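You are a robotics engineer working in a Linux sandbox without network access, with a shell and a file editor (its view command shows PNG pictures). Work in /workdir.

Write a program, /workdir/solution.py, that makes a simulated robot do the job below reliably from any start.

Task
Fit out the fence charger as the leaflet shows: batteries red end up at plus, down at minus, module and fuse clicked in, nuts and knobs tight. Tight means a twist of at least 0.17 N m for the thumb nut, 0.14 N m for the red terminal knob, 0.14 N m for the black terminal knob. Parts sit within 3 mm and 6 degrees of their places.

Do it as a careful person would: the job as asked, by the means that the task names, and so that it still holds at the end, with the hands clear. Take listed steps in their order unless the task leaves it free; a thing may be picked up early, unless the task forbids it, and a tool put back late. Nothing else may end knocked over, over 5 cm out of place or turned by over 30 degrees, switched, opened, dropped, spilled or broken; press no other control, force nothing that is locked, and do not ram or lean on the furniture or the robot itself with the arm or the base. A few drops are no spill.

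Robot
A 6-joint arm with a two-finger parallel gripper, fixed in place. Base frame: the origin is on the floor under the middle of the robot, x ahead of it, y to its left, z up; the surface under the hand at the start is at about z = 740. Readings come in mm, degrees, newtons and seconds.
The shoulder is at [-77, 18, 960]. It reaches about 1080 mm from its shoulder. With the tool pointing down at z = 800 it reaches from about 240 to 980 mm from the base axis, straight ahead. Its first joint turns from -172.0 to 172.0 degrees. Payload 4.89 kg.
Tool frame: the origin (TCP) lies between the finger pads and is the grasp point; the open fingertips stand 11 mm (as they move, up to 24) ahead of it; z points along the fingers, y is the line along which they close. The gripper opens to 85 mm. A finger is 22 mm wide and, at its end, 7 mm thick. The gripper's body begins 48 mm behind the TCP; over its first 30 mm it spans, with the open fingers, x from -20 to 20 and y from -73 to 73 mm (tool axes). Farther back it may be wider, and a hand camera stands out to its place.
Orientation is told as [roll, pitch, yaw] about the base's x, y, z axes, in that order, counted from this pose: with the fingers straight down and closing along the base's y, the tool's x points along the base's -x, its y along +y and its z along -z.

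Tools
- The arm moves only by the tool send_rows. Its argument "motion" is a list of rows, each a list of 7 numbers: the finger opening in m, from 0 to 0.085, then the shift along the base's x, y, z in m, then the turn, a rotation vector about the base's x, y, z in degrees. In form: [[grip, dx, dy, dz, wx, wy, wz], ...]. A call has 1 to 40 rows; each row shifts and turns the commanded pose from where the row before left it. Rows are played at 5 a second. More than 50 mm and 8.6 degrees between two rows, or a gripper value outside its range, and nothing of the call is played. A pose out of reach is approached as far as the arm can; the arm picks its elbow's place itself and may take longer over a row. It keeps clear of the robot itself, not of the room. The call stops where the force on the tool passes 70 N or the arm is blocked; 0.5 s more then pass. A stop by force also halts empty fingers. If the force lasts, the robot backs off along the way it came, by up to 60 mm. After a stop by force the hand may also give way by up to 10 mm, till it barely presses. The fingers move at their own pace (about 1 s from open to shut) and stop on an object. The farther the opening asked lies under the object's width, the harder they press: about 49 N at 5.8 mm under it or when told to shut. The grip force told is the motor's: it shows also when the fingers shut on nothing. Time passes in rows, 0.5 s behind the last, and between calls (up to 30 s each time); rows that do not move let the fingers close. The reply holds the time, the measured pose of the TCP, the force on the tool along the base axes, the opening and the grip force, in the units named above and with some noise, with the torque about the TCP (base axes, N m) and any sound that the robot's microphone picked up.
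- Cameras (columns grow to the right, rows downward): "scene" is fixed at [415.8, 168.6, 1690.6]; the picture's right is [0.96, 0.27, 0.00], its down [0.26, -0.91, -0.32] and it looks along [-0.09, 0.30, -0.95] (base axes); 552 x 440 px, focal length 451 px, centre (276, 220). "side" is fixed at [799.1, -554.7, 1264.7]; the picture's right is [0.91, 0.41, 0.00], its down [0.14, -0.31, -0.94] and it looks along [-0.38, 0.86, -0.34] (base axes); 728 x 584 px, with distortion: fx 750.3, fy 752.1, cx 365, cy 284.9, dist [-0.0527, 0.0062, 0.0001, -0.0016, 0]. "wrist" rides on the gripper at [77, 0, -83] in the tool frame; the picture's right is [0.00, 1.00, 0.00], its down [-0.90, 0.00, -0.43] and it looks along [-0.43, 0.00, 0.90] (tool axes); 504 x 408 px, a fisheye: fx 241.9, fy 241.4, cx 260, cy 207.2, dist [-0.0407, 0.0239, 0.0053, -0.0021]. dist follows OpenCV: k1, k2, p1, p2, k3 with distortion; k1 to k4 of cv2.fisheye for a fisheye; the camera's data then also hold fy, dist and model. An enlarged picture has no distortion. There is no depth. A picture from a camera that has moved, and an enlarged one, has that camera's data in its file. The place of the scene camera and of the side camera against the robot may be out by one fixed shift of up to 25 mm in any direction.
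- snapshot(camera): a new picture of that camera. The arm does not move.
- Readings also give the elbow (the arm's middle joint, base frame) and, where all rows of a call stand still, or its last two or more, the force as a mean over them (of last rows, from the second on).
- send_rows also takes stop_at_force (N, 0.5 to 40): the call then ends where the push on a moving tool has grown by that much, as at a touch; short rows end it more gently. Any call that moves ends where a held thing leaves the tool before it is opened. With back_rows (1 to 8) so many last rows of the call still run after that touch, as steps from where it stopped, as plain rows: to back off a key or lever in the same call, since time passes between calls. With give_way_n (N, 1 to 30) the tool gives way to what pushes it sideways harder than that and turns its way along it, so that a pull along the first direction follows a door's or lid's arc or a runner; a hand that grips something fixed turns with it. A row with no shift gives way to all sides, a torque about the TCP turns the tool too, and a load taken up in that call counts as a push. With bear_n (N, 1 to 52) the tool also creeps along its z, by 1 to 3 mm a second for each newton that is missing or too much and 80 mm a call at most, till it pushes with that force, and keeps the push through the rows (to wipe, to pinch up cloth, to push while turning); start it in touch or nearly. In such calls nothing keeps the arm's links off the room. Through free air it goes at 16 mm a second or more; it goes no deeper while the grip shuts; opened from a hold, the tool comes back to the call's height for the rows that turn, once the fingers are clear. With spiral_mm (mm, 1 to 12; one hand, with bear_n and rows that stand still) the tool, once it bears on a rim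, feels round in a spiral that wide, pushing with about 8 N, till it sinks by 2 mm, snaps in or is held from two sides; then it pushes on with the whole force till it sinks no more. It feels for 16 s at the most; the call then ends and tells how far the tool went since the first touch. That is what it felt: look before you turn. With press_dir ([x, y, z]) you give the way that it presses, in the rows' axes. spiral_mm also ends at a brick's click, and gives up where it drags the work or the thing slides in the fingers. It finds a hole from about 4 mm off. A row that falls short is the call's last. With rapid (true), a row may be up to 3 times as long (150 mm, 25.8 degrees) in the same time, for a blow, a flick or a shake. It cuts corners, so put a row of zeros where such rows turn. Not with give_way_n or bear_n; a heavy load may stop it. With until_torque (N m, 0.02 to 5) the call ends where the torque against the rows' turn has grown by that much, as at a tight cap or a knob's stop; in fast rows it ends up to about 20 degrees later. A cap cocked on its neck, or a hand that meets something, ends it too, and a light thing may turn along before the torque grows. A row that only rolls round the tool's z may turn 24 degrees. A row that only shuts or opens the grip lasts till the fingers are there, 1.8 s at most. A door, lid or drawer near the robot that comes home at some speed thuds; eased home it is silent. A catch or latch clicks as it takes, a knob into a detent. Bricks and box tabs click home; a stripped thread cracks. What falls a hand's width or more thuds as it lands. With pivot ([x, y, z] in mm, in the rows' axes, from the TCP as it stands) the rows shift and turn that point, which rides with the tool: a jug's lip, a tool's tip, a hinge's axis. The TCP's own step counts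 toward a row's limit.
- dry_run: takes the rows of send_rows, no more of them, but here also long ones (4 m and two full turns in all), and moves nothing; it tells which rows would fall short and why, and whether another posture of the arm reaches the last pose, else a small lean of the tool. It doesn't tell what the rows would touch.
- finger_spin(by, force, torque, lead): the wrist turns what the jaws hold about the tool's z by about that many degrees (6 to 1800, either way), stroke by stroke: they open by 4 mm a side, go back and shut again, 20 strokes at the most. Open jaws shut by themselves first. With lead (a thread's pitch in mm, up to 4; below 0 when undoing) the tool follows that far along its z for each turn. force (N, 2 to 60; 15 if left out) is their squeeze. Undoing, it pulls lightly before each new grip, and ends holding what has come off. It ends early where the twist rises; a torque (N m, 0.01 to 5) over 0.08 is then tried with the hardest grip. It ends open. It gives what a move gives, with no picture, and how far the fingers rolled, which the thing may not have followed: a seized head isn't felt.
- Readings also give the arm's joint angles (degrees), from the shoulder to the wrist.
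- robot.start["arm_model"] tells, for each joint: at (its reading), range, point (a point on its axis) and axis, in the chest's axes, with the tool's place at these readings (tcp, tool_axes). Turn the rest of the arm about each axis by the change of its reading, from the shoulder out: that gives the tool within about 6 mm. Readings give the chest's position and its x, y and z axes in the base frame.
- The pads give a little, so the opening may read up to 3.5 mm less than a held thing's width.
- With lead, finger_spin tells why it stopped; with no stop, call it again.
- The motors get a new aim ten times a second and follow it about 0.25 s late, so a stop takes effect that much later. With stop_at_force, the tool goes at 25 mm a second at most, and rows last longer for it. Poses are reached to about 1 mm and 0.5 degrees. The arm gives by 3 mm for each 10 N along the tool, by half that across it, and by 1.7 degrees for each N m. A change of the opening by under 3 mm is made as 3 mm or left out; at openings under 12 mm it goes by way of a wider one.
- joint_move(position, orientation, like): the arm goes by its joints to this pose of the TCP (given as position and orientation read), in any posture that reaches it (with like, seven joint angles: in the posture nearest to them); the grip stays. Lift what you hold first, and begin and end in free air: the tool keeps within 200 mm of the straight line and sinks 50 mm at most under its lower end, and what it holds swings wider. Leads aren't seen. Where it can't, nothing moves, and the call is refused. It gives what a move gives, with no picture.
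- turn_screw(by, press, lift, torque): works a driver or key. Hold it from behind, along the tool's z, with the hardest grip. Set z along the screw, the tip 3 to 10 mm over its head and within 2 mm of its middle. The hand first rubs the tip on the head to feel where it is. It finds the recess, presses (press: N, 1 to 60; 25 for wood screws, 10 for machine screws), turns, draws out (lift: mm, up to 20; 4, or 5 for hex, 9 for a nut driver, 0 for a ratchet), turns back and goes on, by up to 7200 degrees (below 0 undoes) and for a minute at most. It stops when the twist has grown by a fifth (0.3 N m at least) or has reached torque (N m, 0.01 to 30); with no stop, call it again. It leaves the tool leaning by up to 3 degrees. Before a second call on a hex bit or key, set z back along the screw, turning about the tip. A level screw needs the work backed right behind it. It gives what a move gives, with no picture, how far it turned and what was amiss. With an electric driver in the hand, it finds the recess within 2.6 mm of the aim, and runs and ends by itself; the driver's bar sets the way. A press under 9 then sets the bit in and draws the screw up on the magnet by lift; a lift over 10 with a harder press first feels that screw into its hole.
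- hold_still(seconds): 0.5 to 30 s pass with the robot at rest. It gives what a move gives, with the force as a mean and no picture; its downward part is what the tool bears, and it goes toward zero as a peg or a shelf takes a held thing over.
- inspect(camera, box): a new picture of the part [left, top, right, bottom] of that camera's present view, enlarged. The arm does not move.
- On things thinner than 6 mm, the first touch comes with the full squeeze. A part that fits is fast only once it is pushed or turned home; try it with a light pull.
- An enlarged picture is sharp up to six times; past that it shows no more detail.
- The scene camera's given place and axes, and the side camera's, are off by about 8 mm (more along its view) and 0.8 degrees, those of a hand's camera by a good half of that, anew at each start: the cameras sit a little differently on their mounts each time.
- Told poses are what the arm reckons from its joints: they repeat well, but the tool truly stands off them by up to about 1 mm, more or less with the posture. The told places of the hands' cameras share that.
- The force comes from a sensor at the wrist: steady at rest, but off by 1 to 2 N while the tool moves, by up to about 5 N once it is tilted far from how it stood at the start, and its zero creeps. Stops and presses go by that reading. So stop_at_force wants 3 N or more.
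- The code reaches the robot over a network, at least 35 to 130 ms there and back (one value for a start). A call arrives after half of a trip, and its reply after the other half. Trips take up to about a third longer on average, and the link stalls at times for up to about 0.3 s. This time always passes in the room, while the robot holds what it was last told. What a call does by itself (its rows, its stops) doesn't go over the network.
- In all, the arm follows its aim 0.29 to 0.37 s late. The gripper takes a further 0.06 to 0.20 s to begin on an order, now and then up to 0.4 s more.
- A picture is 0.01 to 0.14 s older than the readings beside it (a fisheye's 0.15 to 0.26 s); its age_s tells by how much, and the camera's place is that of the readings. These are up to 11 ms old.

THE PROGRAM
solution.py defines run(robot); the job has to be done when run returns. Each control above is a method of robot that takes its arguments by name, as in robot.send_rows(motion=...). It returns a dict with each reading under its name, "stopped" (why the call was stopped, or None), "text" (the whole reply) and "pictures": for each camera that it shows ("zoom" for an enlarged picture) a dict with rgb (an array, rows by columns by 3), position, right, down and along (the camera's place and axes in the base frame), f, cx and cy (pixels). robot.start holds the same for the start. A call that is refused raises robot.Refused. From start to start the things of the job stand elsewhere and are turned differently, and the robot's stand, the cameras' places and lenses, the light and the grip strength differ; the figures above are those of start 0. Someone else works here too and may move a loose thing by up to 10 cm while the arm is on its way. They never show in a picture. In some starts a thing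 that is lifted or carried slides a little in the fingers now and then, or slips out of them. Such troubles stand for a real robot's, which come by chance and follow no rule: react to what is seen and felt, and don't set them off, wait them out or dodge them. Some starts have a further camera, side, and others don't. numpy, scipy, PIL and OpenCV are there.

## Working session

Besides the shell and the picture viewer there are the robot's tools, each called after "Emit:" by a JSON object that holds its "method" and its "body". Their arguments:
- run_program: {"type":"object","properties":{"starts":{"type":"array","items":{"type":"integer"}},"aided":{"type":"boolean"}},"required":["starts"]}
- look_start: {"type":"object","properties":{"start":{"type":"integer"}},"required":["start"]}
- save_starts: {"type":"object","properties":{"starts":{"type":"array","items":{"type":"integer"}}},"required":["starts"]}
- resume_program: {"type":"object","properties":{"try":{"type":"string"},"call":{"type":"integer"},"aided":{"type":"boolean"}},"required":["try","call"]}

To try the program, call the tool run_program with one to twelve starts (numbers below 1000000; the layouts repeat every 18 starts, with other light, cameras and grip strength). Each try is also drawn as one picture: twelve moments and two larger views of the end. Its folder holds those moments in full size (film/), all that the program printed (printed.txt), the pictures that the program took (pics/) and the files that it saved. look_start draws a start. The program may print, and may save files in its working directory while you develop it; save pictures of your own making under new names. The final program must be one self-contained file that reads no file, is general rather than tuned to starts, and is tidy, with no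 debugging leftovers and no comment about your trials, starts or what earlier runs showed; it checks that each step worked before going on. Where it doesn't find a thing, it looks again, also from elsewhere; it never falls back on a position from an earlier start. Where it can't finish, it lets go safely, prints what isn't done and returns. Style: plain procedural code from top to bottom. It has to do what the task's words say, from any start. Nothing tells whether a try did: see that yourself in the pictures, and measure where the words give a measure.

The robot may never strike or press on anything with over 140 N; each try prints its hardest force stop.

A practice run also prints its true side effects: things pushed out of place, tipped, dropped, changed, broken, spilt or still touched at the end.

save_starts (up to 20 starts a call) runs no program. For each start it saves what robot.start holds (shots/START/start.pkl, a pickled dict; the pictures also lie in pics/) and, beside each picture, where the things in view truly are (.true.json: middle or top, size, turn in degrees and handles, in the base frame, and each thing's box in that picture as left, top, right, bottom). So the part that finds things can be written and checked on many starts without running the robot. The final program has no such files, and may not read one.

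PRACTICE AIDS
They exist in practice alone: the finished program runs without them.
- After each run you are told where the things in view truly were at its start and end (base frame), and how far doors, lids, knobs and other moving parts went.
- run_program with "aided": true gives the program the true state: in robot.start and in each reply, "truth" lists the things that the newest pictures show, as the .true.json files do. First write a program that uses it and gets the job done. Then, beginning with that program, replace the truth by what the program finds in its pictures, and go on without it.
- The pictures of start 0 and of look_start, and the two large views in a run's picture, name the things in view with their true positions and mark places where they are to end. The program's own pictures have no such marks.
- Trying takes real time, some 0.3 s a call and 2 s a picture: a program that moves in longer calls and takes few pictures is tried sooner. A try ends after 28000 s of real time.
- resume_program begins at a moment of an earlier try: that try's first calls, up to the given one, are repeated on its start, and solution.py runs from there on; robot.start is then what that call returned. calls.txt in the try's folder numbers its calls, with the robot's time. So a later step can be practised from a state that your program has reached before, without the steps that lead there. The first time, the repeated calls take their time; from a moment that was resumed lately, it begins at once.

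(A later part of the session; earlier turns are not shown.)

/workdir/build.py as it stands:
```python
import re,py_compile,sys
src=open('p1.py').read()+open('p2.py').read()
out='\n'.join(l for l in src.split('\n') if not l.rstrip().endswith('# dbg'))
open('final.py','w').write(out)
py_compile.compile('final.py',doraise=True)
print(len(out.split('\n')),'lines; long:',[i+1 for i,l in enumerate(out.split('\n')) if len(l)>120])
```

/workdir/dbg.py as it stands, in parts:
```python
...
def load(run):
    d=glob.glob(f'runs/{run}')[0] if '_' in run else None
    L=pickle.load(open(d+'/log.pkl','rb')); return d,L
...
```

Emit:
{"method": "run_program", "body": {"starts": [405,410,412,413,414,415,416,417,421,423,427,428], "aided": true}}

```text
start 405: the program ran to its end; ended at 1050 s after 566 calls; force stops 0; side effects: none; picture: runs/025_start405/film.png
truly, at the start (base frame, mm): fence charger case middle [513.0, 612.0, 785.0], turned -41.0 degrees; battery middle [220.0, 819.0, 762.0], turned -45.0 degrees; battery middle [259.0, 778.0, 762.0], turned -45.0 degrees; battery middle [298.0, 739.0, 762.0], turned -45.0 degrees; battery middle [285.0, 884.0, 762.0], turned -45.0 degrees; battery middle [325.0, 844.0, 762.0], turned -45.0 degrees; battery middle [363.0, 804.0, 762.0], turned -45.0 degrees; battery cover middle [748.0, 306.0, 761.0], turned 157.0 degrees; thumb nut middle [467.0, 510.0, 747.0], turned -50.0 degrees; thumb nut middle [315.0, 550.0, 747.0], turned 21.0 degrees; red terminal knob middle [447.0, 420.0, 751.0], turned -111.0 degrees; black terminal knob middle [487.0, 456.0, 751.0], turned -86.0 degrees; pulse module middle [674.0, 614.0, 755.0], turned -146.0 degrees; blade fuse middle [789.0, 540.0, 744.0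], turned -56.0 degrees
truly, at the end (base frame, mm): fence charger case middle [511.0, 610.0, 785.0], turned -41.0 degrees; battery middle [517.0, 637.0, 779.0], turned -177.0 degrees; battery middle [416.0, 664.0, 779.0], turned 149.0 degrees; battery middle [481.0, 667.0, 779.0], turned 127.0 degrees; battery middle [446.0, 699.0, 779.0], turned 107.0 degrees; battery middle [450.0, 632.0, 779.0], turned 164.0 degrees; battery middle [486.0, 600.0, 779.0], turned 149.0 degrees; battery cover middle [466.0, 650.0, 809.0], turned 139.0 degrees; thumb nut middle [523.0, 600.0, 821.0], turned -73.0 degrees; thumb nut middle [409.0, 700.0, 821.0], turned 13.0 degrees; red terminal knob middle [536.0, 538.0, 799.0], turned -105.0 degrees; black terminal knob middle [578.0, 501.0, 799.0], turned -78.0 degrees; pulse module middle [621.0, 557.0, 802.0], turned 139.0 degrees; blade fuse middle [579.0, 593.0, 794.0], turned -41.0 degrees; leaflet middle [667.0, 859.0, 873.0], turned -39.0 degrees
566 1050s Done: the fence charger is fitted out.
calls 566 clock 1049.6 real 1733 cpu 53

start 410: the program ran to its end; ended at 1072 s after 568 calls; force stops 0; side effects: none; picture: runs/025_start410/film.png
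truly, at the start (base frame, mm): fence charger case middle [336.0, 711.0, 785.0], turned -38.0 degrees; battery middle [79.0, 890.0, 762.0], turned -45.0 degrees; battery middle [117.0, 849.0, 762.0], turned -45.0 degrees; battery middle [157.0, 809.0, 762.0], turned -45.0 degrees; battery middle [144.0, 955.0, 762.0], turned -45.0 degrees; battery middle [184.0, 915.0, 762.0], turned -45.0 degrees; battery middle [222.0, 874.0, 762.0], turned -45.0 degrees; battery cover middle [709.0, 533.0, 761.0], turned 74.0 degrees; thumb nut middle [147.0, 577.0, 747.0], turned -135.0 degrees; thumb nut middle [199.0, 567.0, 747.0], turned 113.0 degrees; red terminal knob middle [239.0, 501.0, 751.0], turned 78.0 degrees; black terminal knob middle [296.0, 528.0, 751.0], turned 79.0 degrees; pulse module middle [530.0, 566.0, 770.0], turned -45.0 degrees; blade fuse middle [349.0, 397.0, 744.0], turned 12.0 degrees
truly, at the end (base frame, mm): fence charger case middle [335.0, 712.0, 785.0], turned -38.0 degrees; battery middle [265.0, 796.0, 779.0], turned -143.0 degrees; battery middle [237.0, 759.0, 779.0], turned 148.0 degrees; battery middle [302.0, 767.0, 779.0], turned 152.0 degrees; battery middle [274.0, 731.0, 779.0], turned -172.0 degrees; battery middle [339.0, 739.0, 779.0], turned 175.0 degrees; battery middle [310.0, 701.0, 779.0], turned 153.0 degrees; battery cover middle [288.0, 749.0, 809.0], turned 142.0 degrees; thumb nut middle [348.0, 702.0, 821.0], turned -174.0 degrees; thumb nut middle [228.0, 796.0, 821.0], turned 107.0 degrees; red terminal knob middle [364.0, 641.0, 799.0], turned 69.0 degrees; black terminal knob middle [408.0, 606.0, 799.0], turned 80.0 degrees; pulse module middle [447.0, 664.0, 802.0], turned -39.0 degrees; blade fuse middle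 [404.0, 698.0, 794.0], turned -38.0 degrees; leaflet middle [429.0, 935.0, 873.0], turned -41.0 degrees
568 1072s Done: the fence charger is fitted out.
calls 568 clock 1072.1 real 1815 cpu 47

start 412: the program ran to its end; ended at 1037 s after 558 calls; force stops 0; side effects: none; picture: runs/025_start412/film.png
truly, at the start (base frame, mm): fence charger case middle [459.0, 636.0, 785.0], turned -37.0 degrees; battery middle [150.0, 819.0, 762.0], turned -45.0 degrees; battery middle [188.0, 778.0, 762.0], turned -45.0 degrees; battery middle [228.0, 739.0, 762.0], turned -45.0 degrees; battery middle [215.0, 884.0, 762.0], turned -45.0 degrees; battery middle [254.0, 844.0, 762.0], turned -45.0 degrees; battery middle [293.0, 804.0, 762.0], turned -45.0 degrees; battery cover middle [625.0, 258.0, 761.0], turned 121.0 degrees; thumb nut middle [161.0, 590.0, 747.0], turned -21.0 degrees; thumb nut middle [358.0, 540.0, 747.0], turned -72.0 degrees; red terminal knob middle [425.0, 507.0, 751.0], turned -142.0 degrees; black terminal knob middle [324.0, 444.0, 751.0], turned 92.0 degrees; pulse module middle [601.0, 495.0, 770.0], turned -45.0 degrees; blade fuse middle [559.0, 452.0, 762.0], turned -45.0 degrees
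truly, at the end (base frame, mm): fence charger case middle [458.0, 636.0, 785.0], turned -37.0 degrees; battery middle [388.0, 719.0, 779.0], turned 112.0 degrees; battery middle [359.0, 681.0, 779.0], turned 156.0 degrees; battery middle [425.0, 690.0, 779.0], turned 145.0 degrees; battery middle [397.0, 653.0, 779.0], turned -158.0 degrees; battery middle [462.0, 663.0, 779.0], turned -172.0 degrees; battery middle [434.0, 625.0, 779.0], turned 142.0 degrees; battery cover middle [410.0, 672.0, 809.0], turned 143.0 degrees; thumb nut middle [471.0, 626.0, 821.0], turned -88.0 degrees; thumb nut middle [350.0, 718.0, 821.0], turned -73.0 degrees; red terminal knob middle [488.0, 566.0, 799.0], turned -148.0 degrees; black terminal knob middle [533.0, 532.0, 799.0], turned 89.0 degrees; pulse module middle [571.0, 591.0, 802.0], turned -37.0 degrees; blade fuse middle [528.0, 623.0, 795.0], turned -35.0 degrees; leaflet middle [598.0, 820.0, 873.0], turned -43.0 degrees
558 1037s Done: the fence charger is fitted out.
calls 558 clock 1037.2 real 1731 cpu 63

start 413: the program ran to its end; ended at 1484 s after 709 calls; force stops 0; side effects: none; picture: runs/025_start413/film.png
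truly, at the start (base frame, mm): fence charger case middle [628.0, 121.0, 785.0], turned -89.0 degrees; battery middle [535.0, 473.0, 762.0], turned -90.0 degrees; battery middle [533.0, 417.0, 762.0], turned -90.0 degrees; battery middle [533.0, 361.0, 762.0], turned -90.0 degrees; battery middle [627.0, 473.0, 762.0], turned -90.0 degrees; battery middle [627.0, 417.0, 762.0], turned -90.0 degrees; battery middle [625.0, 361.0, 762.0], turned -90.0 degrees; battery cover middle [695.0, -210.0, 761.0], turned 15.0 degrees; thumb nut middle [477.0, 312.0, 747.0], turned -88.0 degrees; thumb nut middle [404.0, 212.0, 747.0], turned -164.0 degrees; red terminal knob middle [403.0, 145.0, 751.0], turned -73.0 degrees; black terminal knob middle [502.0, 92.0, 751.0], turned 22.0 degrees; pulse module middle [625.0, -75.0, 770.0], turned -90.0 degrees; blade fuse middle [565.0, -75.0, 762.0], turned -90.0 degrees
truly, at the end (base frame, mm): fence charger case middle [628.0, 121.0, 785.0], turned -89.0 degrees; battery middle [651.0, 135.0, 779.0], turned 119.0 degrees; battery middle [603.0, 227.0, 779.0], turned 104.0 degrees; battery middle [650.0, 182.0, 779.0], turned 96.0 degrees; battery middle [603.0, 180.0, 779.0], turned 133.0 degrees; battery middle [649.0, 229.0, 779.0], turned 59.0 degrees; battery middle [605.0, 134.0, 779.0], turned 90.0 degrees; battery cover middle [626.0, 180.0, 809.0], turned -89.0 degrees; thumb nut middle [625.0, 257.0, 821.0], turned -80.0 degrees; thumb nut middle [629.0, 105.0, 821.0], turned 171.0 degrees; red terminal knob middle [592.0, 54.0, 799.0], turned -85.0 degrees; black terminal knob middle [593.0, -2.0, 799.0], turned 10.0 degrees; pulse module middle [663.0, 4.0, 802.0], turned -89.0 degrees; blade fuse middle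 [662.0, 60.0, 794.0], turned -89.0 degrees; leaflet middle [847.0, 160.0, 873.0], turned -99.0 degrees
709 1484s Done: the fence charger is fitted out.
calls 709 clock 1483.5 real 2271 cpu 180

start 414: the program ran to its end; ended at 1006 s after 553 calls; force stops 0; side effects: none; picture: runs/025_start414/film.png
truly, at the start (base frame, mm): fence charger case middle [393.0, 506.0, 785.0], turned -46.0 degrees; battery middle [114.0, 713.0, 762.0], turned -45.0 degrees; battery middle [153.0, 672.0, 762.0], turned -45.0 degrees; battery middle [192.0, 633.0, 762.0], turned -45.0 degrees; battery middle [179.0, 778.0, 762.0], turned -45.0 degrees; battery middle [219.0, 738.0, 762.0], turned -45.0 degrees; battery middle [257.0, 698.0, 762.0], turned -45.0 degrees; battery cover middle [456.0, 234.0, 761.0], turned 145.0 degrees; thumb nut middle [149.0, 567.0, 747.0], turned -100.0 degrees; thumb nut middle [215.0, 529.0, 747.0], turned -35.0 degrees; red terminal knob middle [231.0, 434.0, 751.0], turned 68.0 degrees; black terminal knob middle [319.0, 424.0, 751.0], turned 8.0 degrees; pulse module middle [548.0, 535.0, 755.0], turned 50.0 degrees; blade fuse middle [523.0, 346.0, 762.0], turned -45.0 degrees
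truly, at the end (base frame, mm): fence charger case middle [393.0, 505.0, 785.0], turned -46.0 degrees; battery middle [401.0, 531.0, 779.0], turned 177.0 degrees; battery middle [302.0, 565.0, 779.0], turned 144.0 degrees; battery middle [368.0, 564.0, 779.0], turned 147.0 degrees; battery middle [334.0, 533.0, 779.0], turned -168.0 degrees; battery middle [336.0, 599.0, 779.0], turned 103.0 degrees; battery middle [366.0, 498.0, 779.0], turned 147.0 degrees; battery cover middle [352.0, 548.0, 809.0], turned -46.0 degrees; thumb nut middle [298.0, 603.0, 821.0], turned -130.0 degrees; thumb nut middle [404.0, 493.0, 821.0], turned -66.0 degrees; red terminal knob middle [411.0, 431.0, 799.0], turned 67.0 degrees; black terminal knob middle [450.0, 391.0, 799.0], turned 1.0 degrees; pulse module middle [497.0, 442.0, 802.0], turned 134.0 degrees; blade fuse middle [459.0, 482.0, 795.0], turned -47.0 degrees; leaflet middle [607.0, 714.0, 873.0], turned -43.0 degrees
553 1006s Done: the fence charger is fitted out.
calls 553 clock 1005.9 real 1703 cpu 62

start 415: the program ran to its end; ended at 1149 s after 598 calls; force stops 0; side effects: none; picture: runs/025_start415/film.png
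truly, at the start (base frame, mm): fence charger case middle [282.0, 615.0, 785.0], turned 122.0 degrees; battery middle [8.0, 819.0, 762.0], turned -45.0 degrees; battery middle [47.0, 778.0, 762.0], turned -45.0 degrees; battery middle [86.0, 739.0, 762.0], turned -45.0 degrees; battery middle [73.0, 884.0, 762.0], turned -45.0 degrees; battery middle [113.0, 844.0, 762.0], turned -45.0 degrees; battery middle [151.0, 804.0, 762.0], turned -45.0 degrees; battery cover middle [579.0, 353.0, 761.0], turned -98.0 degrees; thumb nut middle [151.0, 488.0, 747.0], turned -83.0 degrees; thumb nut middle [182.0, 451.0, 747.0], turned -44.0 degrees; red terminal knob middle [239.0, 457.0, 751.0], turned 20.0 degrees; black terminal knob middle [342.0, 404.0, 751.0], turned -21.0 degrees; pulse module middle [504.0, 562.0, 755.0], turned -136.0 degrees; blade fuse middle [422.0, 383.0, 744.0], turned 56.0 degrees
truly, at the end (base frame, mm): fence charger case middle [281.0, 616.0, 785.0], turned 122.0 degrees; battery middle [268.0, 593.0, 779.0], turned 150.0 degrees; battery middle [357.0, 537.0, 779.0], turned 164.0 degrees; battery middle [308.0, 618.0, 779.0], turned 176.0 degrees; battery middle [332.0, 578.0, 779.0], turned 166.0 degrees; battery middle [317.0, 513.0, 779.0], turned 130.0 degrees; battery middle [292.0, 553.0, 779.0], turned 165.0 degrees; battery cover middle [313.0, 565.0, 809.0], turned -58.0 degrees; thumb nut middle [272.0, 629.0, 821.0], turned -100.0 degrees; thumb nut middle [353.0, 500.0, 821.0], turned -106.0 degrees; red terminal knob middle [278.0, 692.0, 799.0], turned 22.0 degrees; black terminal knob middle [249.0, 739.0, 799.0], turned -3.0 degrees; pulse module middle [192.0, 699.0, 802.0], turned 122.0 degrees; blade fuse middle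 [221.0, 652.0, 794.0], turned 122.0 degrees; leaflet middle [490.0, 811.0, 873.0], turned -39.0 degrees
598 1149s Done: the fence charger is fitted out.
calls 598 clock 1148.8 real 1932 cpu 53

start 416: the program ran to its end; ended at 1152 s after 598 calls; force stops 0; side effects: none; picture: runs/025_start416/film.png
truly, at the start (base frame, mm): fence charger case middle [325.0, 657.0, 785.0], turned -49.0 degrees; battery middle [79.0, 890.0, 762.0], turned -45.0 degrees; battery middle [117.0, 849.0, 762.0], turned -45.0 degrees; battery middle [157.0, 809.0, 762.0], turned -45.0 degrees; battery middle [144.0, 955.0, 762.0], turned -45.0 degrees; battery middle [184.0, 915.0, 762.0], turned -45.0 degrees; battery middle [222.0, 874.0, 762.0], turned -45.0 degrees; battery cover middle [570.0, 415.0, 761.0], turned -120.0 degrees; thumb nut middle [127.0, 691.0, 747.0], turned -65.0 degrees; thumb nut middle [215.0, 484.0, 747.0], turned -95.0 degrees; red terminal knob middle [214.0, 567.0, 751.0], turned 139.0 degrees; black terminal knob middle [304.0, 492.0, 751.0], turned -48.0 degrees; pulse module middle [530.0, 566.0, 770.0], turned -45.0 degrees; blade fuse middle [431.0, 482.0, 744.0], turned -123.0 degrees
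truly, at the end (base frame, mm): fence charger case middle [325.0, 657.0, 785.0], turned -50.0 degrees; battery middle [273.0, 754.0, 779.0], turned -158.0 degrees; battery middle [238.0, 722.0, 779.0], turned 161.0 degrees; battery middle [305.0, 717.0, 779.0], turned 142.0 degrees; battery middle [335.0, 681.0, 779.0], turned 173.0 degrees; battery middle [268.0, 686.0, 779.0], turned -175.0 degrees; battery middle [300.0, 652.0, 779.0], turned 143.0 degrees; battery cover middle [287.0, 702.0, 809.0], turned -50.0 degrees; thumb nut middle [237.0, 760.0, 821.0], turned -85.0 degrees; thumb nut middle [336.0, 644.0, 821.0], turned -117.0 degrees; red terminal knob middle [339.0, 582.0, 799.0], turned 140.0 degrees; black terminal knob middle [376.0, 539.0, 799.0], turned -50.0 degrees; pulse module middle [425.0, 589.0, 802.0], turned -49.0 degrees; blade fuse middle [390.0, 630.0, 794.0], turned -50.0 degrees; leaflet middle [610.0, 768.0, 873.0], turned -45.0 degrees
598 1152s Done: the fence charger is fitted out.
calls 598 clock 1151.5 real 1888 cpu 85

start 417: the program ran to its end; ended at 1106 s after 619 calls; force stops 0; side effects: none; picture: runs/025_start417/film.png
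truly, at the start (base frame, mm): fence charger case middle [397.0, 645.0, 785.0], turned -39.0 degrees; battery middle [79.0, 819.0, 762.0], turned -45.0 degrees; battery middle [117.0, 778.0, 762.0], turned -45.0 degrees; battery middle [157.0, 739.0, 762.0], turned -45.0 degrees; battery middle [144.0, 884.0, 762.0], turned -45.0 degrees; battery middle [183.0, 844.0, 762.0], turned -45.0 degrees; battery middle [222.0, 804.0, 762.0], turned -45.0 degrees; battery cover middle [632.0, 340.0, 761.0], turned -14.0 degrees; thumb nut middle [217.0, 653.0, 747.0], turned 94.0 degrees; thumb nut middle [256.0, 609.0, 747.0], turned -117.0 degrees; red terminal knob middle [261.0, 537.0, 751.0], turned -159.0 degrees; black terminal knob middle [393.0, 471.0, 751.0], turned 37.0 degrees; pulse module middle [530.0, 495.0, 770.0], turned -45.0 degrees; blade fuse middle [395.0, 386.0, 744.0], turned -169.0 degrees; tree spindle middle [739.0, 173.0, 854.0], turned -45.0 degrees; pillar middle [817.0, 301.0, 834.0], turned -45.0 degrees
truly, at the end (base frame, mm): fence charger case middle [397.0, 643.0, 785.0], turned -39.0 degrees; battery middle [401.0, 670.0, 779.0], turned -174.0 degrees; battery middle [299.0, 691.0, 779.0], turned 155.0 degrees; battery middle [365.0, 700.0, 779.0], turned 150.0 degrees; battery middle [335.0, 662.0, 779.0], turned -158.0 degrees; battery middle [329.0, 729.0, 779.0], turned 111.0 degrees; battery middle [372.0, 634.0, 779.0], turned 141.0 degrees; battery cover middle [350.0, 681.0, 809.0], turned 141.0 degrees; thumb nut middle [291.0, 729.0, 821.0], turned 80.0 degrees; thumb nut middle [409.0, 633.0, 821.0], turned -142.0 degrees; red terminal knob middle [424.0, 572.0, 799.0], turned -163.0 degrees; black terminal knob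 middle [468.0, 537.0, 799.0], turned 27.0 degrees; pulse module middle [508.0, 595.0, 802.0], turned -39.0 degrees; blade fuse middle [466.0, 629.0, 794.0], turned -39.0 degrees; leaflet middle [539.0, 791.0, 873.0], turned -44.0 degrees
619 1106s Done: the fence charger is fitted out.
calls 619 clock 1106.1 real 1880 cpu 65

start 421: the program ran to its end; ended at 1136 s after 583 calls; force stops 0; side effects: none; picture: runs/025_start421/film.png
truly, at the start (base frame, mm): fence charger case middle [394.0, 712.0, 785.0], turned -46.0 degrees; battery middle [114.0, 854.0, 762.0], turned -45.0 degrees; battery middle [153.0, 814.0, 762.0], turned -45.0 degrees; battery middle [192.0, 774.0, 762.0], turned -45.0 degrees; battery middle [179.0, 919.0, 762.0], turned -45.0 degrees; battery middle [219.0, 880.0, 762.0], turned -45.0 degrees; battery middle [257.0, 839.0, 762.0], turned -45.0 degrees; battery cover middle [583.0, 291.0, 761.0], turned 127.0 degrees; thumb nut middle [279.0, 614.0, 747.0], turned 122.0 degrees; thumb nut middle [223.0, 659.0, 747.0], turned 115.0 degrees; red terminal knob middle [349.0, 527.0, 751.0], turned 179.0 degrees; black terminal knob middle [400.0, 431.0, 751.0], turned -96.0 degrees; pulse module middle [663.0, 624.0, 755.0], turned 21.0 degrees; blade fuse middle [577.0, 445.0, 744.0], turned 139.0 degrees
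truly, at the end (base frame, mm): fence charger case middle [394.0, 712.0, 785.0], turned -46.0 degrees; battery middle [336.0, 805.0, 779.0], turned -154.0 degrees; battery middle [302.0, 773.0, 779.0], turned 163.0 degrees; battery middle [369.0, 771.0, 779.0], turned 148.0 degrees; battery middle [336.0, 739.0, 779.0], turned -169.0 degrees; battery middle [402.0, 738.0, 779.0], turned 178.0 degrees; battery middle [369.0, 705.0, 779.0], turned 146.0 degrees; battery cover middle [353.0, 755.0, 809.0], turned -46.0 degrees; thumb nut middle [299.0, 810.0, 821.0], turned 113.0 degrees; thumb nut middle [405.0, 701.0, 821.0], turned 102.0 degrees; red terminal knob middle [413.0, 638.0, 799.0], turned 177.0 degrees; black terminal knob middle [452.0, 598.0, 799.0], turned -96.0 degrees; pulse module middle [499.0, 650.0, 802.0], turned 134.0 degrees; blade fuse middle [461.0, 690.0, 794.0], turned 134.0 degrees; leaflet middle [513.0, 929.0, 873.0], turned -35.0 degrees
583 1135s Done: the fence charger is fitted out.
calls 583 clock 1135.4 real 1890 cpu 77

start 423: the program ran to its end; ended at 1142 s after 577 calls; force stops 0; side effects: none; picture: runs/025_start423/film.png
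truly, at the start (base frame, mm): fence charger case middle [513.0, 612.0, 785.0], turned -41.0 degrees; battery middle [220.0, 819.0, 762.0], turned -45.0 degrees; battery middle [259.0, 778.0, 762.0], turned -45.0 degrees; battery middle [298.0, 739.0, 762.0], turned -45.0 degrees; battery middle [285.0, 884.0, 762.0], turned -45.0 degrees; battery middle [325.0, 844.0, 762.0], turned -45.0 degrees; battery middle [363.0, 804.0, 762.0], turned -45.0 degrees; battery cover middle [748.0, 306.0, 761.0], turned 157.0 degrees; thumb nut middle [467.0, 510.0, 747.0], turned -50.0 degrees; thumb nut middle [315.0, 550.0, 747.0], turned 21.0 degrees; red terminal knob middle [447.0, 420.0, 751.0], turned -111.0 degrees; black terminal knob middle [487.0, 456.0, 751.0], turned -86.0 degrees; pulse module middle [674.0, 614.0, 755.0], turned -146.0 degrees; blade fuse middle [789.0, 540.0, 744.0], turned -56.0 degrees
truly, at the end (base frame, mm): fence charger case middle [512.0, 612.0, 785.0], turned -41.0 degrees; battery middle [518.0, 638.0, 779.0], turned 157.0 degrees; battery middle [415.0, 664.0, 779.0], turned 148.0 degrees; battery middle [482.0, 669.0, 779.0], turned 131.0 degrees; battery middle [451.0, 633.0, 779.0], turned -161.0 degrees; battery middle [447.0, 700.0, 779.0], turned 96.0 degrees; battery middle [486.0, 603.0, 779.0], turned 149.0 degrees; battery cover middle [467.0, 651.0, 809.0], turned -41.0 degrees; thumb nut middle [409.0, 701.0, 821.0], turned -60.0 degrees; thumb nut middle [524.0, 601.0, 821.0], turned 8.0 degrees; red terminal knob middle [537.0, 540.0, 799.0], turned -102.0 degrees; black terminal knob middle [579.0, 503.0, 799.0], turned -81.0 degrees; pulse module middle [621.0, 559.0, 802.0], turned 139.0 degrees; blade fuse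 middle [580.0, 595.0, 794.0], turned 139.0 degrees; leaflet middle [667.0, 859.0, 873.0], turned -39.0 degrees
577 1142s Done: the fence charger is fitted out.
calls 577 clock 1142.0 real 1924 cpu 54

start 427: the program ran to its end; ended at 1056 s after 556 calls; force stops 0; side effects: none; picture: runs/025_start427/film.png
truly, at the start (base frame, mm): fence charger case middle [478.0, 648.0, 785.0], turned -52.0 degrees; battery middle [150.0, 819.0, 762.0], turned -45.0 degrees; battery middle [188.0, 778.0, 762.0], turned -45.0 degrees; battery middle [228.0, 739.0, 762.0], turned -45.0 degrees; battery middle [215.0, 884.0, 762.0], turned -45.0 degrees; battery middle [254.0, 844.0, 762.0], turned -45.0 degrees; battery middle [293.0, 804.0, 762.0], turned -45.0 degrees; battery cover middle [723.0, 306.0, 761.0], turned -123.0 degrees; thumb nut middle [232.0, 502.0, 747.0], turned -36.0 degrees; thumb nut middle [414.0, 488.0, 747.0], turned -39.0 degrees; red terminal knob middle [324.0, 505.0, 751.0], turned 42.0 degrees; black terminal knob middle [463.0, 416.0, 751.0], turned -122.0 degrees; pulse module middle [627.0, 369.0, 755.0], turned -32.0 degrees; blade fuse middle [399.0, 378.0, 744.0], turned -111.0 degrees; tree spindle middle [810.0, 173.0, 854.0], turned -45.0 degrees; pillar middle [887.0, 300.0, 834.0], turned -45.0 degrees
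truly, at the end (base frame, mm): fence charger case middle [478.0, 647.0, 785.0], turned -52.0 degrees; battery middle [488.0, 672.0, 779.0], turned 167.0 degrees; battery middle [394.0, 717.0, 779.0], turned 156.0 degrees; battery middle [459.0, 708.0, 779.0], turned 137.0 degrees; battery middle [422.0, 680.0, 779.0], turned 170.0 degrees; battery middle [431.0, 746.0, 779.0], turned 95.0 degrees; battery middle [451.0, 642.0, 779.0], turned 141.0 degrees; battery cover middle [442.0, 694.0, 809.0], turned -52.0 degrees; thumb nut middle [395.0, 754.0, 821.0], turned -55.0 degrees; thumb nut middle [488.0, 634.0, 821.0], turned -45.0 degrees; red terminal knob middle [488.0, 571.0, 799.0], turned 37.0 degrees; black terminal knob middle [522.0, 527.0, 799.0], turned -111.0 degrees; pulse module middle [575.0, 574.0, 802.0], turned 128.0 degrees; blade fuse middle [541.0, 617.0, 794.0], turned -52.0 degrees; leaflet middle [573.0, 869.0, 873.0], turned -50.0 degrees
556 1056s Done: the fence charger is fitted out.
calls 556 clock 1055.5 real 1777 cpu 50

start 428: the program ran to its end; ended at 1158 s after 568 calls; force stops 0; side effects: none; picture: runs/025_start428/film.png
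truly, at the start (base frame, mm): fence charger case middle [336.0, 711.0, 785.0], turned -38.0 degrees; battery middle [79.0, 890.0, 762.0], turned -45.0 degrees; battery middle [117.0, 849.0, 762.0], turned -45.0 degrees; battery middle [157.0, 809.0, 762.0], turned -45.0 degrees; battery middle [144.0, 955.0, 762.0], turned -45.0 degrees; battery middle [184.0, 915.0, 762.0], turned -45.0 degrees; battery middle [222.0, 874.0, 762.0], turned -45.0 degrees; battery cover middle [709.0, 533.0, 761.0], turned 74.0 degrees; thumb nut middle [147.0, 577.0, 747.0], turned -135.0 degrees; thumb nut middle [199.0, 567.0, 747.0], turned 113.0 degrees; red terminal knob middle [239.0, 501.0, 751.0], turned 78.0 degrees; black terminal knob middle [296.0, 528.0, 751.0], turned 79.0 degrees; pulse module middle [530.0, 566.0, 770.0], turned -45.0 degrees; blade fuse middle [349.0, 397.0, 744.0], turned 12.0 degrees
truly, at the end (base frame, mm): fence charger case middle [335.0, 711.0, 785.0], turned -38.0 degrees; battery middle [266.0, 796.0, 779.0], turned 102.0 degrees; battery middle [237.0, 759.0, 779.0], turned 149.0 degrees; battery middle [303.0, 767.0, 779.0], turned 152.0 degrees; battery middle [274.0, 730.0, 779.0], turned -161.0 degrees; battery middle [340.0, 737.0, 779.0], turned 169.0 degrees; battery middle [311.0, 700.0, 779.0], turned 156.0 degrees; battery cover middle [288.0, 749.0, 809.0], turned 142.0 degrees; thumb nut middle [229.0, 795.0, 821.0], turned -149.0 degrees; thumb nut middle [348.0, 701.0, 821.0], turned 95.0 degrees; red terminal knob middle [364.0, 640.0, 799.0], turned 74.0 degrees; black terminal knob middle [407.0, 605.0, 799.0], turned 73.0 degrees; pulse module middle [447.0, 664.0, 802.0], turned -38.0 degrees; blade fuse middle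 [404.0, 697.0, 794.0], turned -38.0 degrees; leaflet middle [429.0, 935.0, 873.0], turned -41.0 degrees
568 1157s Done: the fence charger is fitted out.
calls 568 clock 1157.3 real 1943 cpu 62
```

```bash
cd /workdir; cat solution.py | head -5; for d in runs/025_*; do echo "== $d"; grep -hE "Trying|Stopped|tightened|pressed|CRASH" $d/log.txt | cut -c1-140; done
```

```text
import sys; sys.path.insert(0,'/workdir')
import dev
def run(robot): dev.go(robot)
== runs/025_start405
254 479s The nut is tightened to 0.30 N m.
313 592s The nut is tightened to 0.29 N m.
495 909s The red knob is tightened to 0.26 N m.
561 1042s The black knob is tightened to 0.26 N m.
== runs/025_start410
265 512s The nut is tightened to 0.28 N m.
334 644s The nut is tightened to 0.34 N m.
503 938s The red knob is tightened to 0.24 N m.
563 1065s The black knob is tightened to 0.25 N m.
== runs/025_start412
273 497s The nut is tightened to 0.28 N m.
279 506s Trying again: the nut is no longer where it was.
348 662s The nut is tightened to 0.32 N m.
493 906s The red knob is tightened to 0.24 N m.
553 1030s The black knob is tightened to 0.23 N m.
== runs/025_start413
273 524s The nut is tightened to 0.30 N m.
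287 548s Trying again: the nut slipped out of the fingers.
307 602s Trying again: the nut slipped out of the fingers.
329 661s Trying again: the fingers did not get hold of the nut.
344 708s Trying again: the nut is no longer where it was.
493 1070s The nut is tightened to 0.29 N m.
639 1339s The red knob is tightened to 0.28 N m.
704 1476s The black knob is tightened to 0.25 N m.
== runs/025_start414
256 480s The nut is tightened to 0.35 N m.
319 597s The nut is tightened to 0.31 N m.
467 842s The red knob is tightened to 0.37 N m.
543 990s The black knob is tightened to 0.25 N m.
== runs/025_start415
290 556s The nut is tightened to 0.39 N m.
360 697s The nut is tightened to 0.30 N m.
518 990s The red knob is tightened to 0.30 N m.
588 1133s The black knob is tightened to 0.27 N m.
== runs/025_start416
256 493s The nut is tightened to 0.30 N m.
321 631s The nut is tightened to 0.31 N m.
390 736s Trying again: the fuse has to be taken another way.
525 1010s The red knob is tightened to 0.26 N m.
590 1141s The black knob is tightened to 0.24 N m.
== runs/025_start417
270 494s The nut is tightened to 0.35 N m.
340 626s The nut is tightened to 0.33 N m.
547 972s The red knob is tightened to 0.28 N m.
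614 1099s The black knob is tightened to 0.54 N m.
== runs/025_start421
251 491s The nut is tightened to 0.32 N m.
315 619s The nut is tightened to 0.29 N m.
371 709s Trying again: the fingers did not get hold of the fuse.
514 1001s The red knob is tightened to 0.26 N m.
578 1128s The black knob is tightened to 0.32 N m.
== runs/025_start423
256 511s The nut is tightened to 0.30 N m.
328 658s The nut is tightened to 0.33 N m.
502 990s The red knob is tightened to 0.26 N m.
572 1135s The black knob is tightened to 0.23 N m.
== runs/025_start427
258 497s The nut is tightened to 0.28 N m.
324 627s The nut is tightened to 0.30 N m.
483 911s The red knob is tightened to 0.53 N m.
551 1048s The black knob is tightened to 0.27 N m.
== runs/025_start428
177 350s Trying again: the cover is no longer where it was.
267 558s The nut is tightened to 0.31 N m.
331 701s The nut is tightened to 0.28 N m.
495 1010s The red knob is tightened to 0.24 N m.
563 1150s The black knob is tightened to 0.25 N m.
```

```bash
cd /workdir && for a in "417 black" "427 red" "415 nut"; do set -- $a; echo "== $a"; grep -B14 -m1 "The $2.* is tightened" runs/025_start$1/log.txt | cut -c1-150; done; grep -h "crack" runs/*/log.txt | head; sed -n '/== fit (.nut/,$p' runs/025_start413/log.txt | sed -n 20,100p | grep -v "tighten \|stroke" | cut -c1-170
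```

```text
== 417 black
593 1068s   stroke 1874 twist 0.03 force [1.6 4.4 0.3] gap 25.1  
597 1079s   stroke 2148 twist -0.11 force [ 0.1 -0.5  1.3] gap 24.8 stopped in row 14: the torque grew by th 
603 1087s     tighten 69.7 0.17 25.1 
604 1088s     tighten 71.4 0.15 25.1 
605 1089s     tighten 72.7 0.19 25.1 
606 1090s     tighten 74.4 0.2 25.1 
607 1091s     tighten 75.6 0.22 25.1 
608 1092s     tighten 77.3 0.24 25.1 
609 1093s     tighten 78.5 0.22 25.1 
610 1094s     tighten 80.2 0.2 25.1 
611 1095s     tighten 81.9 0.22 25.1 
612 1097s     tighten 83.1 0.19 25.1 
613 1098s     tighten 84.1 0.54 25.1 
614 1099s   screwed black knob 2148
614 1099s The black knob is tightened to 0.54 N m.
== 427 red
447 823s   stroke 312 twist -0.03 force [-0.3  0.2 -0.4] gap 24.8  
451 837s   stroke 625 twist 0.05 force [ 0.8  0.  -2.5] gap 24.8  
455 849s   stroke 937 twist -0.02 force [-0.1  0.2 -2.5] gap 24.8  
459 860s   stroke 1249 twist 0.02 force [ 0.6  0.5 -2.6] gap 25.2  
463 874s   stroke 1561 twist -0.02 force [-0.2  0.4 -1.9] gap 24.8  
467 886s   stroke 1873 twist -0.02 force [ 1.1 -0.8  0.6] gap 24.8  
471 896s   stroke 2144 twist -0.22 force [-0.5 -0.3 -0.9] gap 24.8 stopped in row 13: the torque grew by th 
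477 904s     tighten 69.8 0.235 25.2 
478 905s     tighten 71.2 0.205 25.2 
479 906s     tighten 72.7 0.235 25.2 
480 907s     tighten 74.2 0.235 25.2 
481 908s     tighten 75.4 0.175 25.2 
482 910s     tighten 76.7 0.525 25.2 
483 911s   screwed red knob 2144
483 911s The red knob is tightened to 0.53 N m.
== 415 nut
263 504s   stroke 1250 twist 0.04 force [ 3.1 -1.7  0.5] gap 22.4  
267 516s   stroke 1562 twist 0.03 force [ 3.  -1.3  0.2] gap 22.4  
271 526s   stroke 1874 twist 0.01 force [ 3.  -1.1 -0.6] gap 22.4  
275 536s   stroke 2155 twist -0.23 force [-1.2  0.9  0.3] gap 22.7 stopped in row 15: the torque grew by th 
281 544s     tighten 70.1 -0.045 23.7 
282 546s     tighten 74.0 -0.135 23.2 
283 547s     tighten 77.6 0.235 22.4 
284 548s     tighten 78.8 0.225 22.4 
285 549s     tighten 80.4 0.215 22.4 
286 550s     tighten 82.0 0.245 22.7 
287 552s     tighten 83.7 0.235 22.7 
288 553s     tighten 84.7 0.245 22.7 
289 554s     tighten 86.3 0.385 22.7 
290 556s   screwed nut 2155
290 556s The nut is tightened to 0.39 N m.
273 524s   screwed nut 2140
273 524s The nut is tightened to 0.30 N m.
275 526s   seen nut height -0.5 score 0.9
275 526s fitted nut
275 526s == fit ('nut',)
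277 530s nut at [478. 312. 749.] 0.84 grip 24 40 0.0 lean 0 rest False
279 534s   close look [-0.6  0.1  0.   0.   0.   2.4] 0.88
284 544s   gripped nut gap 22.8 force [-0.3  0.2  0.2] touched False
287 548s Trying again: the nut slipped out of the fingers.
290 553s   case [ 0.46 -0.43 -0.6   0.    0.    0.03] 0.89
300 572s   examined nut [487.9 311.5 744.8] [ 0.01 -0.01 -1.  ] 0.75 was [487.4 310.7 749.2] [0. 0. 1.] 0.86
300 572s nut at [488. 312. 745.] 0.75 grip 24 40 7.3 lean 45 rest True
302 592s   close look [-0.2  0.4  0.   0.  -0.   1.9] 0.82
306 601s   gripped nut gap 22.8 force [2.  0.8 1. ] touched False
307 602s Trying again: the nut slipped out of the fingers.
310 607s   case [ 0.33 -0.04 -0.1   0.    0.    0.  ] 0.89
320 626s   examined nut [487.9 311.8 744.9] [ 0.   -0.01 -1.  ] 0.8 was [488.  311.7 745.2] [ 0.  0. -1.] 0.87
320 626s nut at [488. 312. 745.] 0.8 grip 24 40 9.1 lean 45 rest True
322 649s   close look [-0.2  0.1  0.  -0.   0.  -1.1] 0.79
328 660s   gripped nut gap 15.5 force [1.4 1.2 1.4] touched False
329 661s Trying again: the fingers did not get hold of the nut.
332 668s   case [-0.01  0.03 -0.1   0.    0.   -0.01] 0.9
342 688s   examined nut [492.3 310.3 744.7] [-0.   -0.02 -1.  ] 0.76 was [491.4 309.7 749.2] [0. 0. 1.] 0.84
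342 688s nut at [492. 310. 745.] 0.76 grip 24 40 0.1 lean 45 rest True
344 708s   close look [ 1.8  1.8  0.   0.   0.  -0. ] 0.0
344 708s Trying again: the nut is no longer where it was.
347 713s   case [-0.24  0.13 -0.07  0.    0.   -0.  ] 0.89
357 734s   examined nut [426.8 294.3 745. ] [ 0. -0. -1.] 0.76 was [426.4 293.  749.2] [0. 0. 1.] 0.86
357 734s nut at [427. 294. 745.] 0.76 grip 24 40 1.2 lean 45 rest True
359 756s   close look [ 0.2 -0.6  0.  -0.  -0.  -0.3] 0.77
363 764s   gripped nut gap 22.4 force [ 1.3 -0.4  1.8] touched False
367 772s   hold [ 1.2 -0.5  0.4] [0.  0.5 0.2] 0.8 [2]
381 800s   examined nut [466.  236.8 750.3] [ 0.08  1.   -0.  ] 0.69 was [466.1 236.7 751.7] [ 0.71 -0.71  0.  ] 0.72
381 800s nut at [466. 237. 750.] 0.69 grip 24 40 0.7 lean 0 rest True
383 819s   close look [-0.2 -0.3  0.   0.  -0.  -0.2] 0.6
388 828s   gripped nut gap 22.4 force [-0.2  0.5  0.2] touched False
392 836s   hold [-0.2 -0.5 -0.3] [0.  0.1 0. ] 0.93 [0]
406 864s   examined nut [465.7 236.5 750.7] [-0.96 -0.26 -0.01] 0.7 was [465.3 236.9 751.7] [ 0. -1.  0.] 0.54
406 864s nut at [466. 237. 751.] 0.7 grip 24 40 0.9 lean 35 rest True
408 879s   close look [ 0.   0.6  0.   0.  -0.   0.8] 0.73
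417 893s   gripped nut gap 22.4 force [1.  0.2 0.9] touched False
421 901s   hold [-0.4  0.8 -0.3] [0. 0. 0.] 0.82 [0]
435 932s   examined nut [465.1 236.4 749. ] [ 0.01 -0.    1.  ] 0.84 was [465.2 236.2 749.2] [0. 0. 1.] 0.89
435 932s nut at [465. 236. 749.] 0.84 grip 24 40 0.1 lean 0 rest False
437 947s   close look [-0.1 -0.1  0.   0.   0.   0.3] 0.88
445 960s   gripped nut gap 23.9 force [-0.2  0.6  0.3] touched False
449 966s   case [-1.27  0.25  0.62  0.    0.    0.09] 0.99
450 966s   hold [-0.1 -0.1 -0.2] [ 0. -0.  0.] 0.94 [0]
453 972s   try 0 in by 7.6 True force [2.7 1.1 1.7] off [0.2 0.1] 
493 1070s   screwed nut 2179
493 1070s The nut is tightened to 0.29 N m.
495 1071s   seen nut height 0.0 score 0.91
495 1071s fitted nut
495 1071s == fit ('module',)
497 1075s module at [626. -76. 775.] 0.95 grip 30 46 0.3 lean 0 rest False
499 1080s   close look [ 0.4  0.3  0.   0.   0.  -0. ] 0.81
508 1094s   gripped module gap 30.0 force [-0.5  0.5 -0.1] touched False
512 1099s   case [ 1.26  0.39 -0.04  0.    0.   -0.02] 0.96
513 1099s   hold [ 0.8  0.9 -0.9] [-0.  -0.5 -0.3] 0.83 [1]
518 1107s     push 0.1 [-0.9  0.   4.4] 
519 1109s     push 1.2 [-1.6  0.1  7.4] 
520 1110s     push 2.5 [-2.2  0.2  9.2] 
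521 1112s     push 3.0 [-3.1  0.4 12.9] 
522 1113s     push 4.1 [-4.1  0.5 17.1] 
525 1118s   try 0 in by 5.3 True force [1.1 0.3 0.6] off [0.2 0.6] 
526 1119s     push -0.1 [-0.4  0.3  5. ] 
527 1121s     push -0.1 [-1.6  0.5  9.8] 
528 1122s     push -0.0 [-2.7  0.7 14.3] 
529 1124s     push 0.3 [-3.5  1.2 19.5] 
530 1125s     push 4.0 [-3.5  1.1 15. ] snap
536 1134s fitted module
```

```bash
cd /workdir && cat chaos_stub.py; grep -c "" runs/025_start4*/log.txt | tr '\n' ' '; python - <<'E'
import pickle,glob
for d in sorted(glob.glob('runs/025_*')):
    L=pickle.load(open(d+'/log.pkl','rb'))
    print(d[-3:],[e['n'] for e in L if e['name']=='inspect' and 'review_batteries' in e['by']],end='; ')
E
```

```text
import sys; sys.path.insert(0,'/workdir')
import dev, core
def run(robot):
    dev.CHAOS.update({'battery':1,'cover':1,'nut':2,'module':1,'fuse':1,'red knob':1,'black knob':1})
    dev.go(robot)
runs/025_start405/log.txt:211 runs/025_start410/log.txt:220 runs/025_start412/log.txt:211 runs/025_start413/log.txt:259 runs/025_start414/log.txt:214 runs/025_start415/log.txt:231 runs/025_start416/log.txt:229 runs/025_start417/log.txt:241 runs/025_start421/log.txt:220 runs/025_start423/log.txt:228 runs/025_start427/log.txt:215 runs/025_start428/log.txt:224 405 [173]; 410 [183]; 412 [193]; 413 [192]; 414 [169]; 415 [201]; 416 [161]; 417 [181]; 421 [167]; 423 [174]; 427 [165]; 428 [173]; 
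```

```bash
cd /workdir && python build.py && cp final.py final_v3.py && sed -i "s/'battery':1,'cover':1,'nut':2/'battery':3,'cover':1,'nut':1/" chaos_stub.py && cp chaos_stub.py solution.py
```

```text
1734 lines; long: []
```

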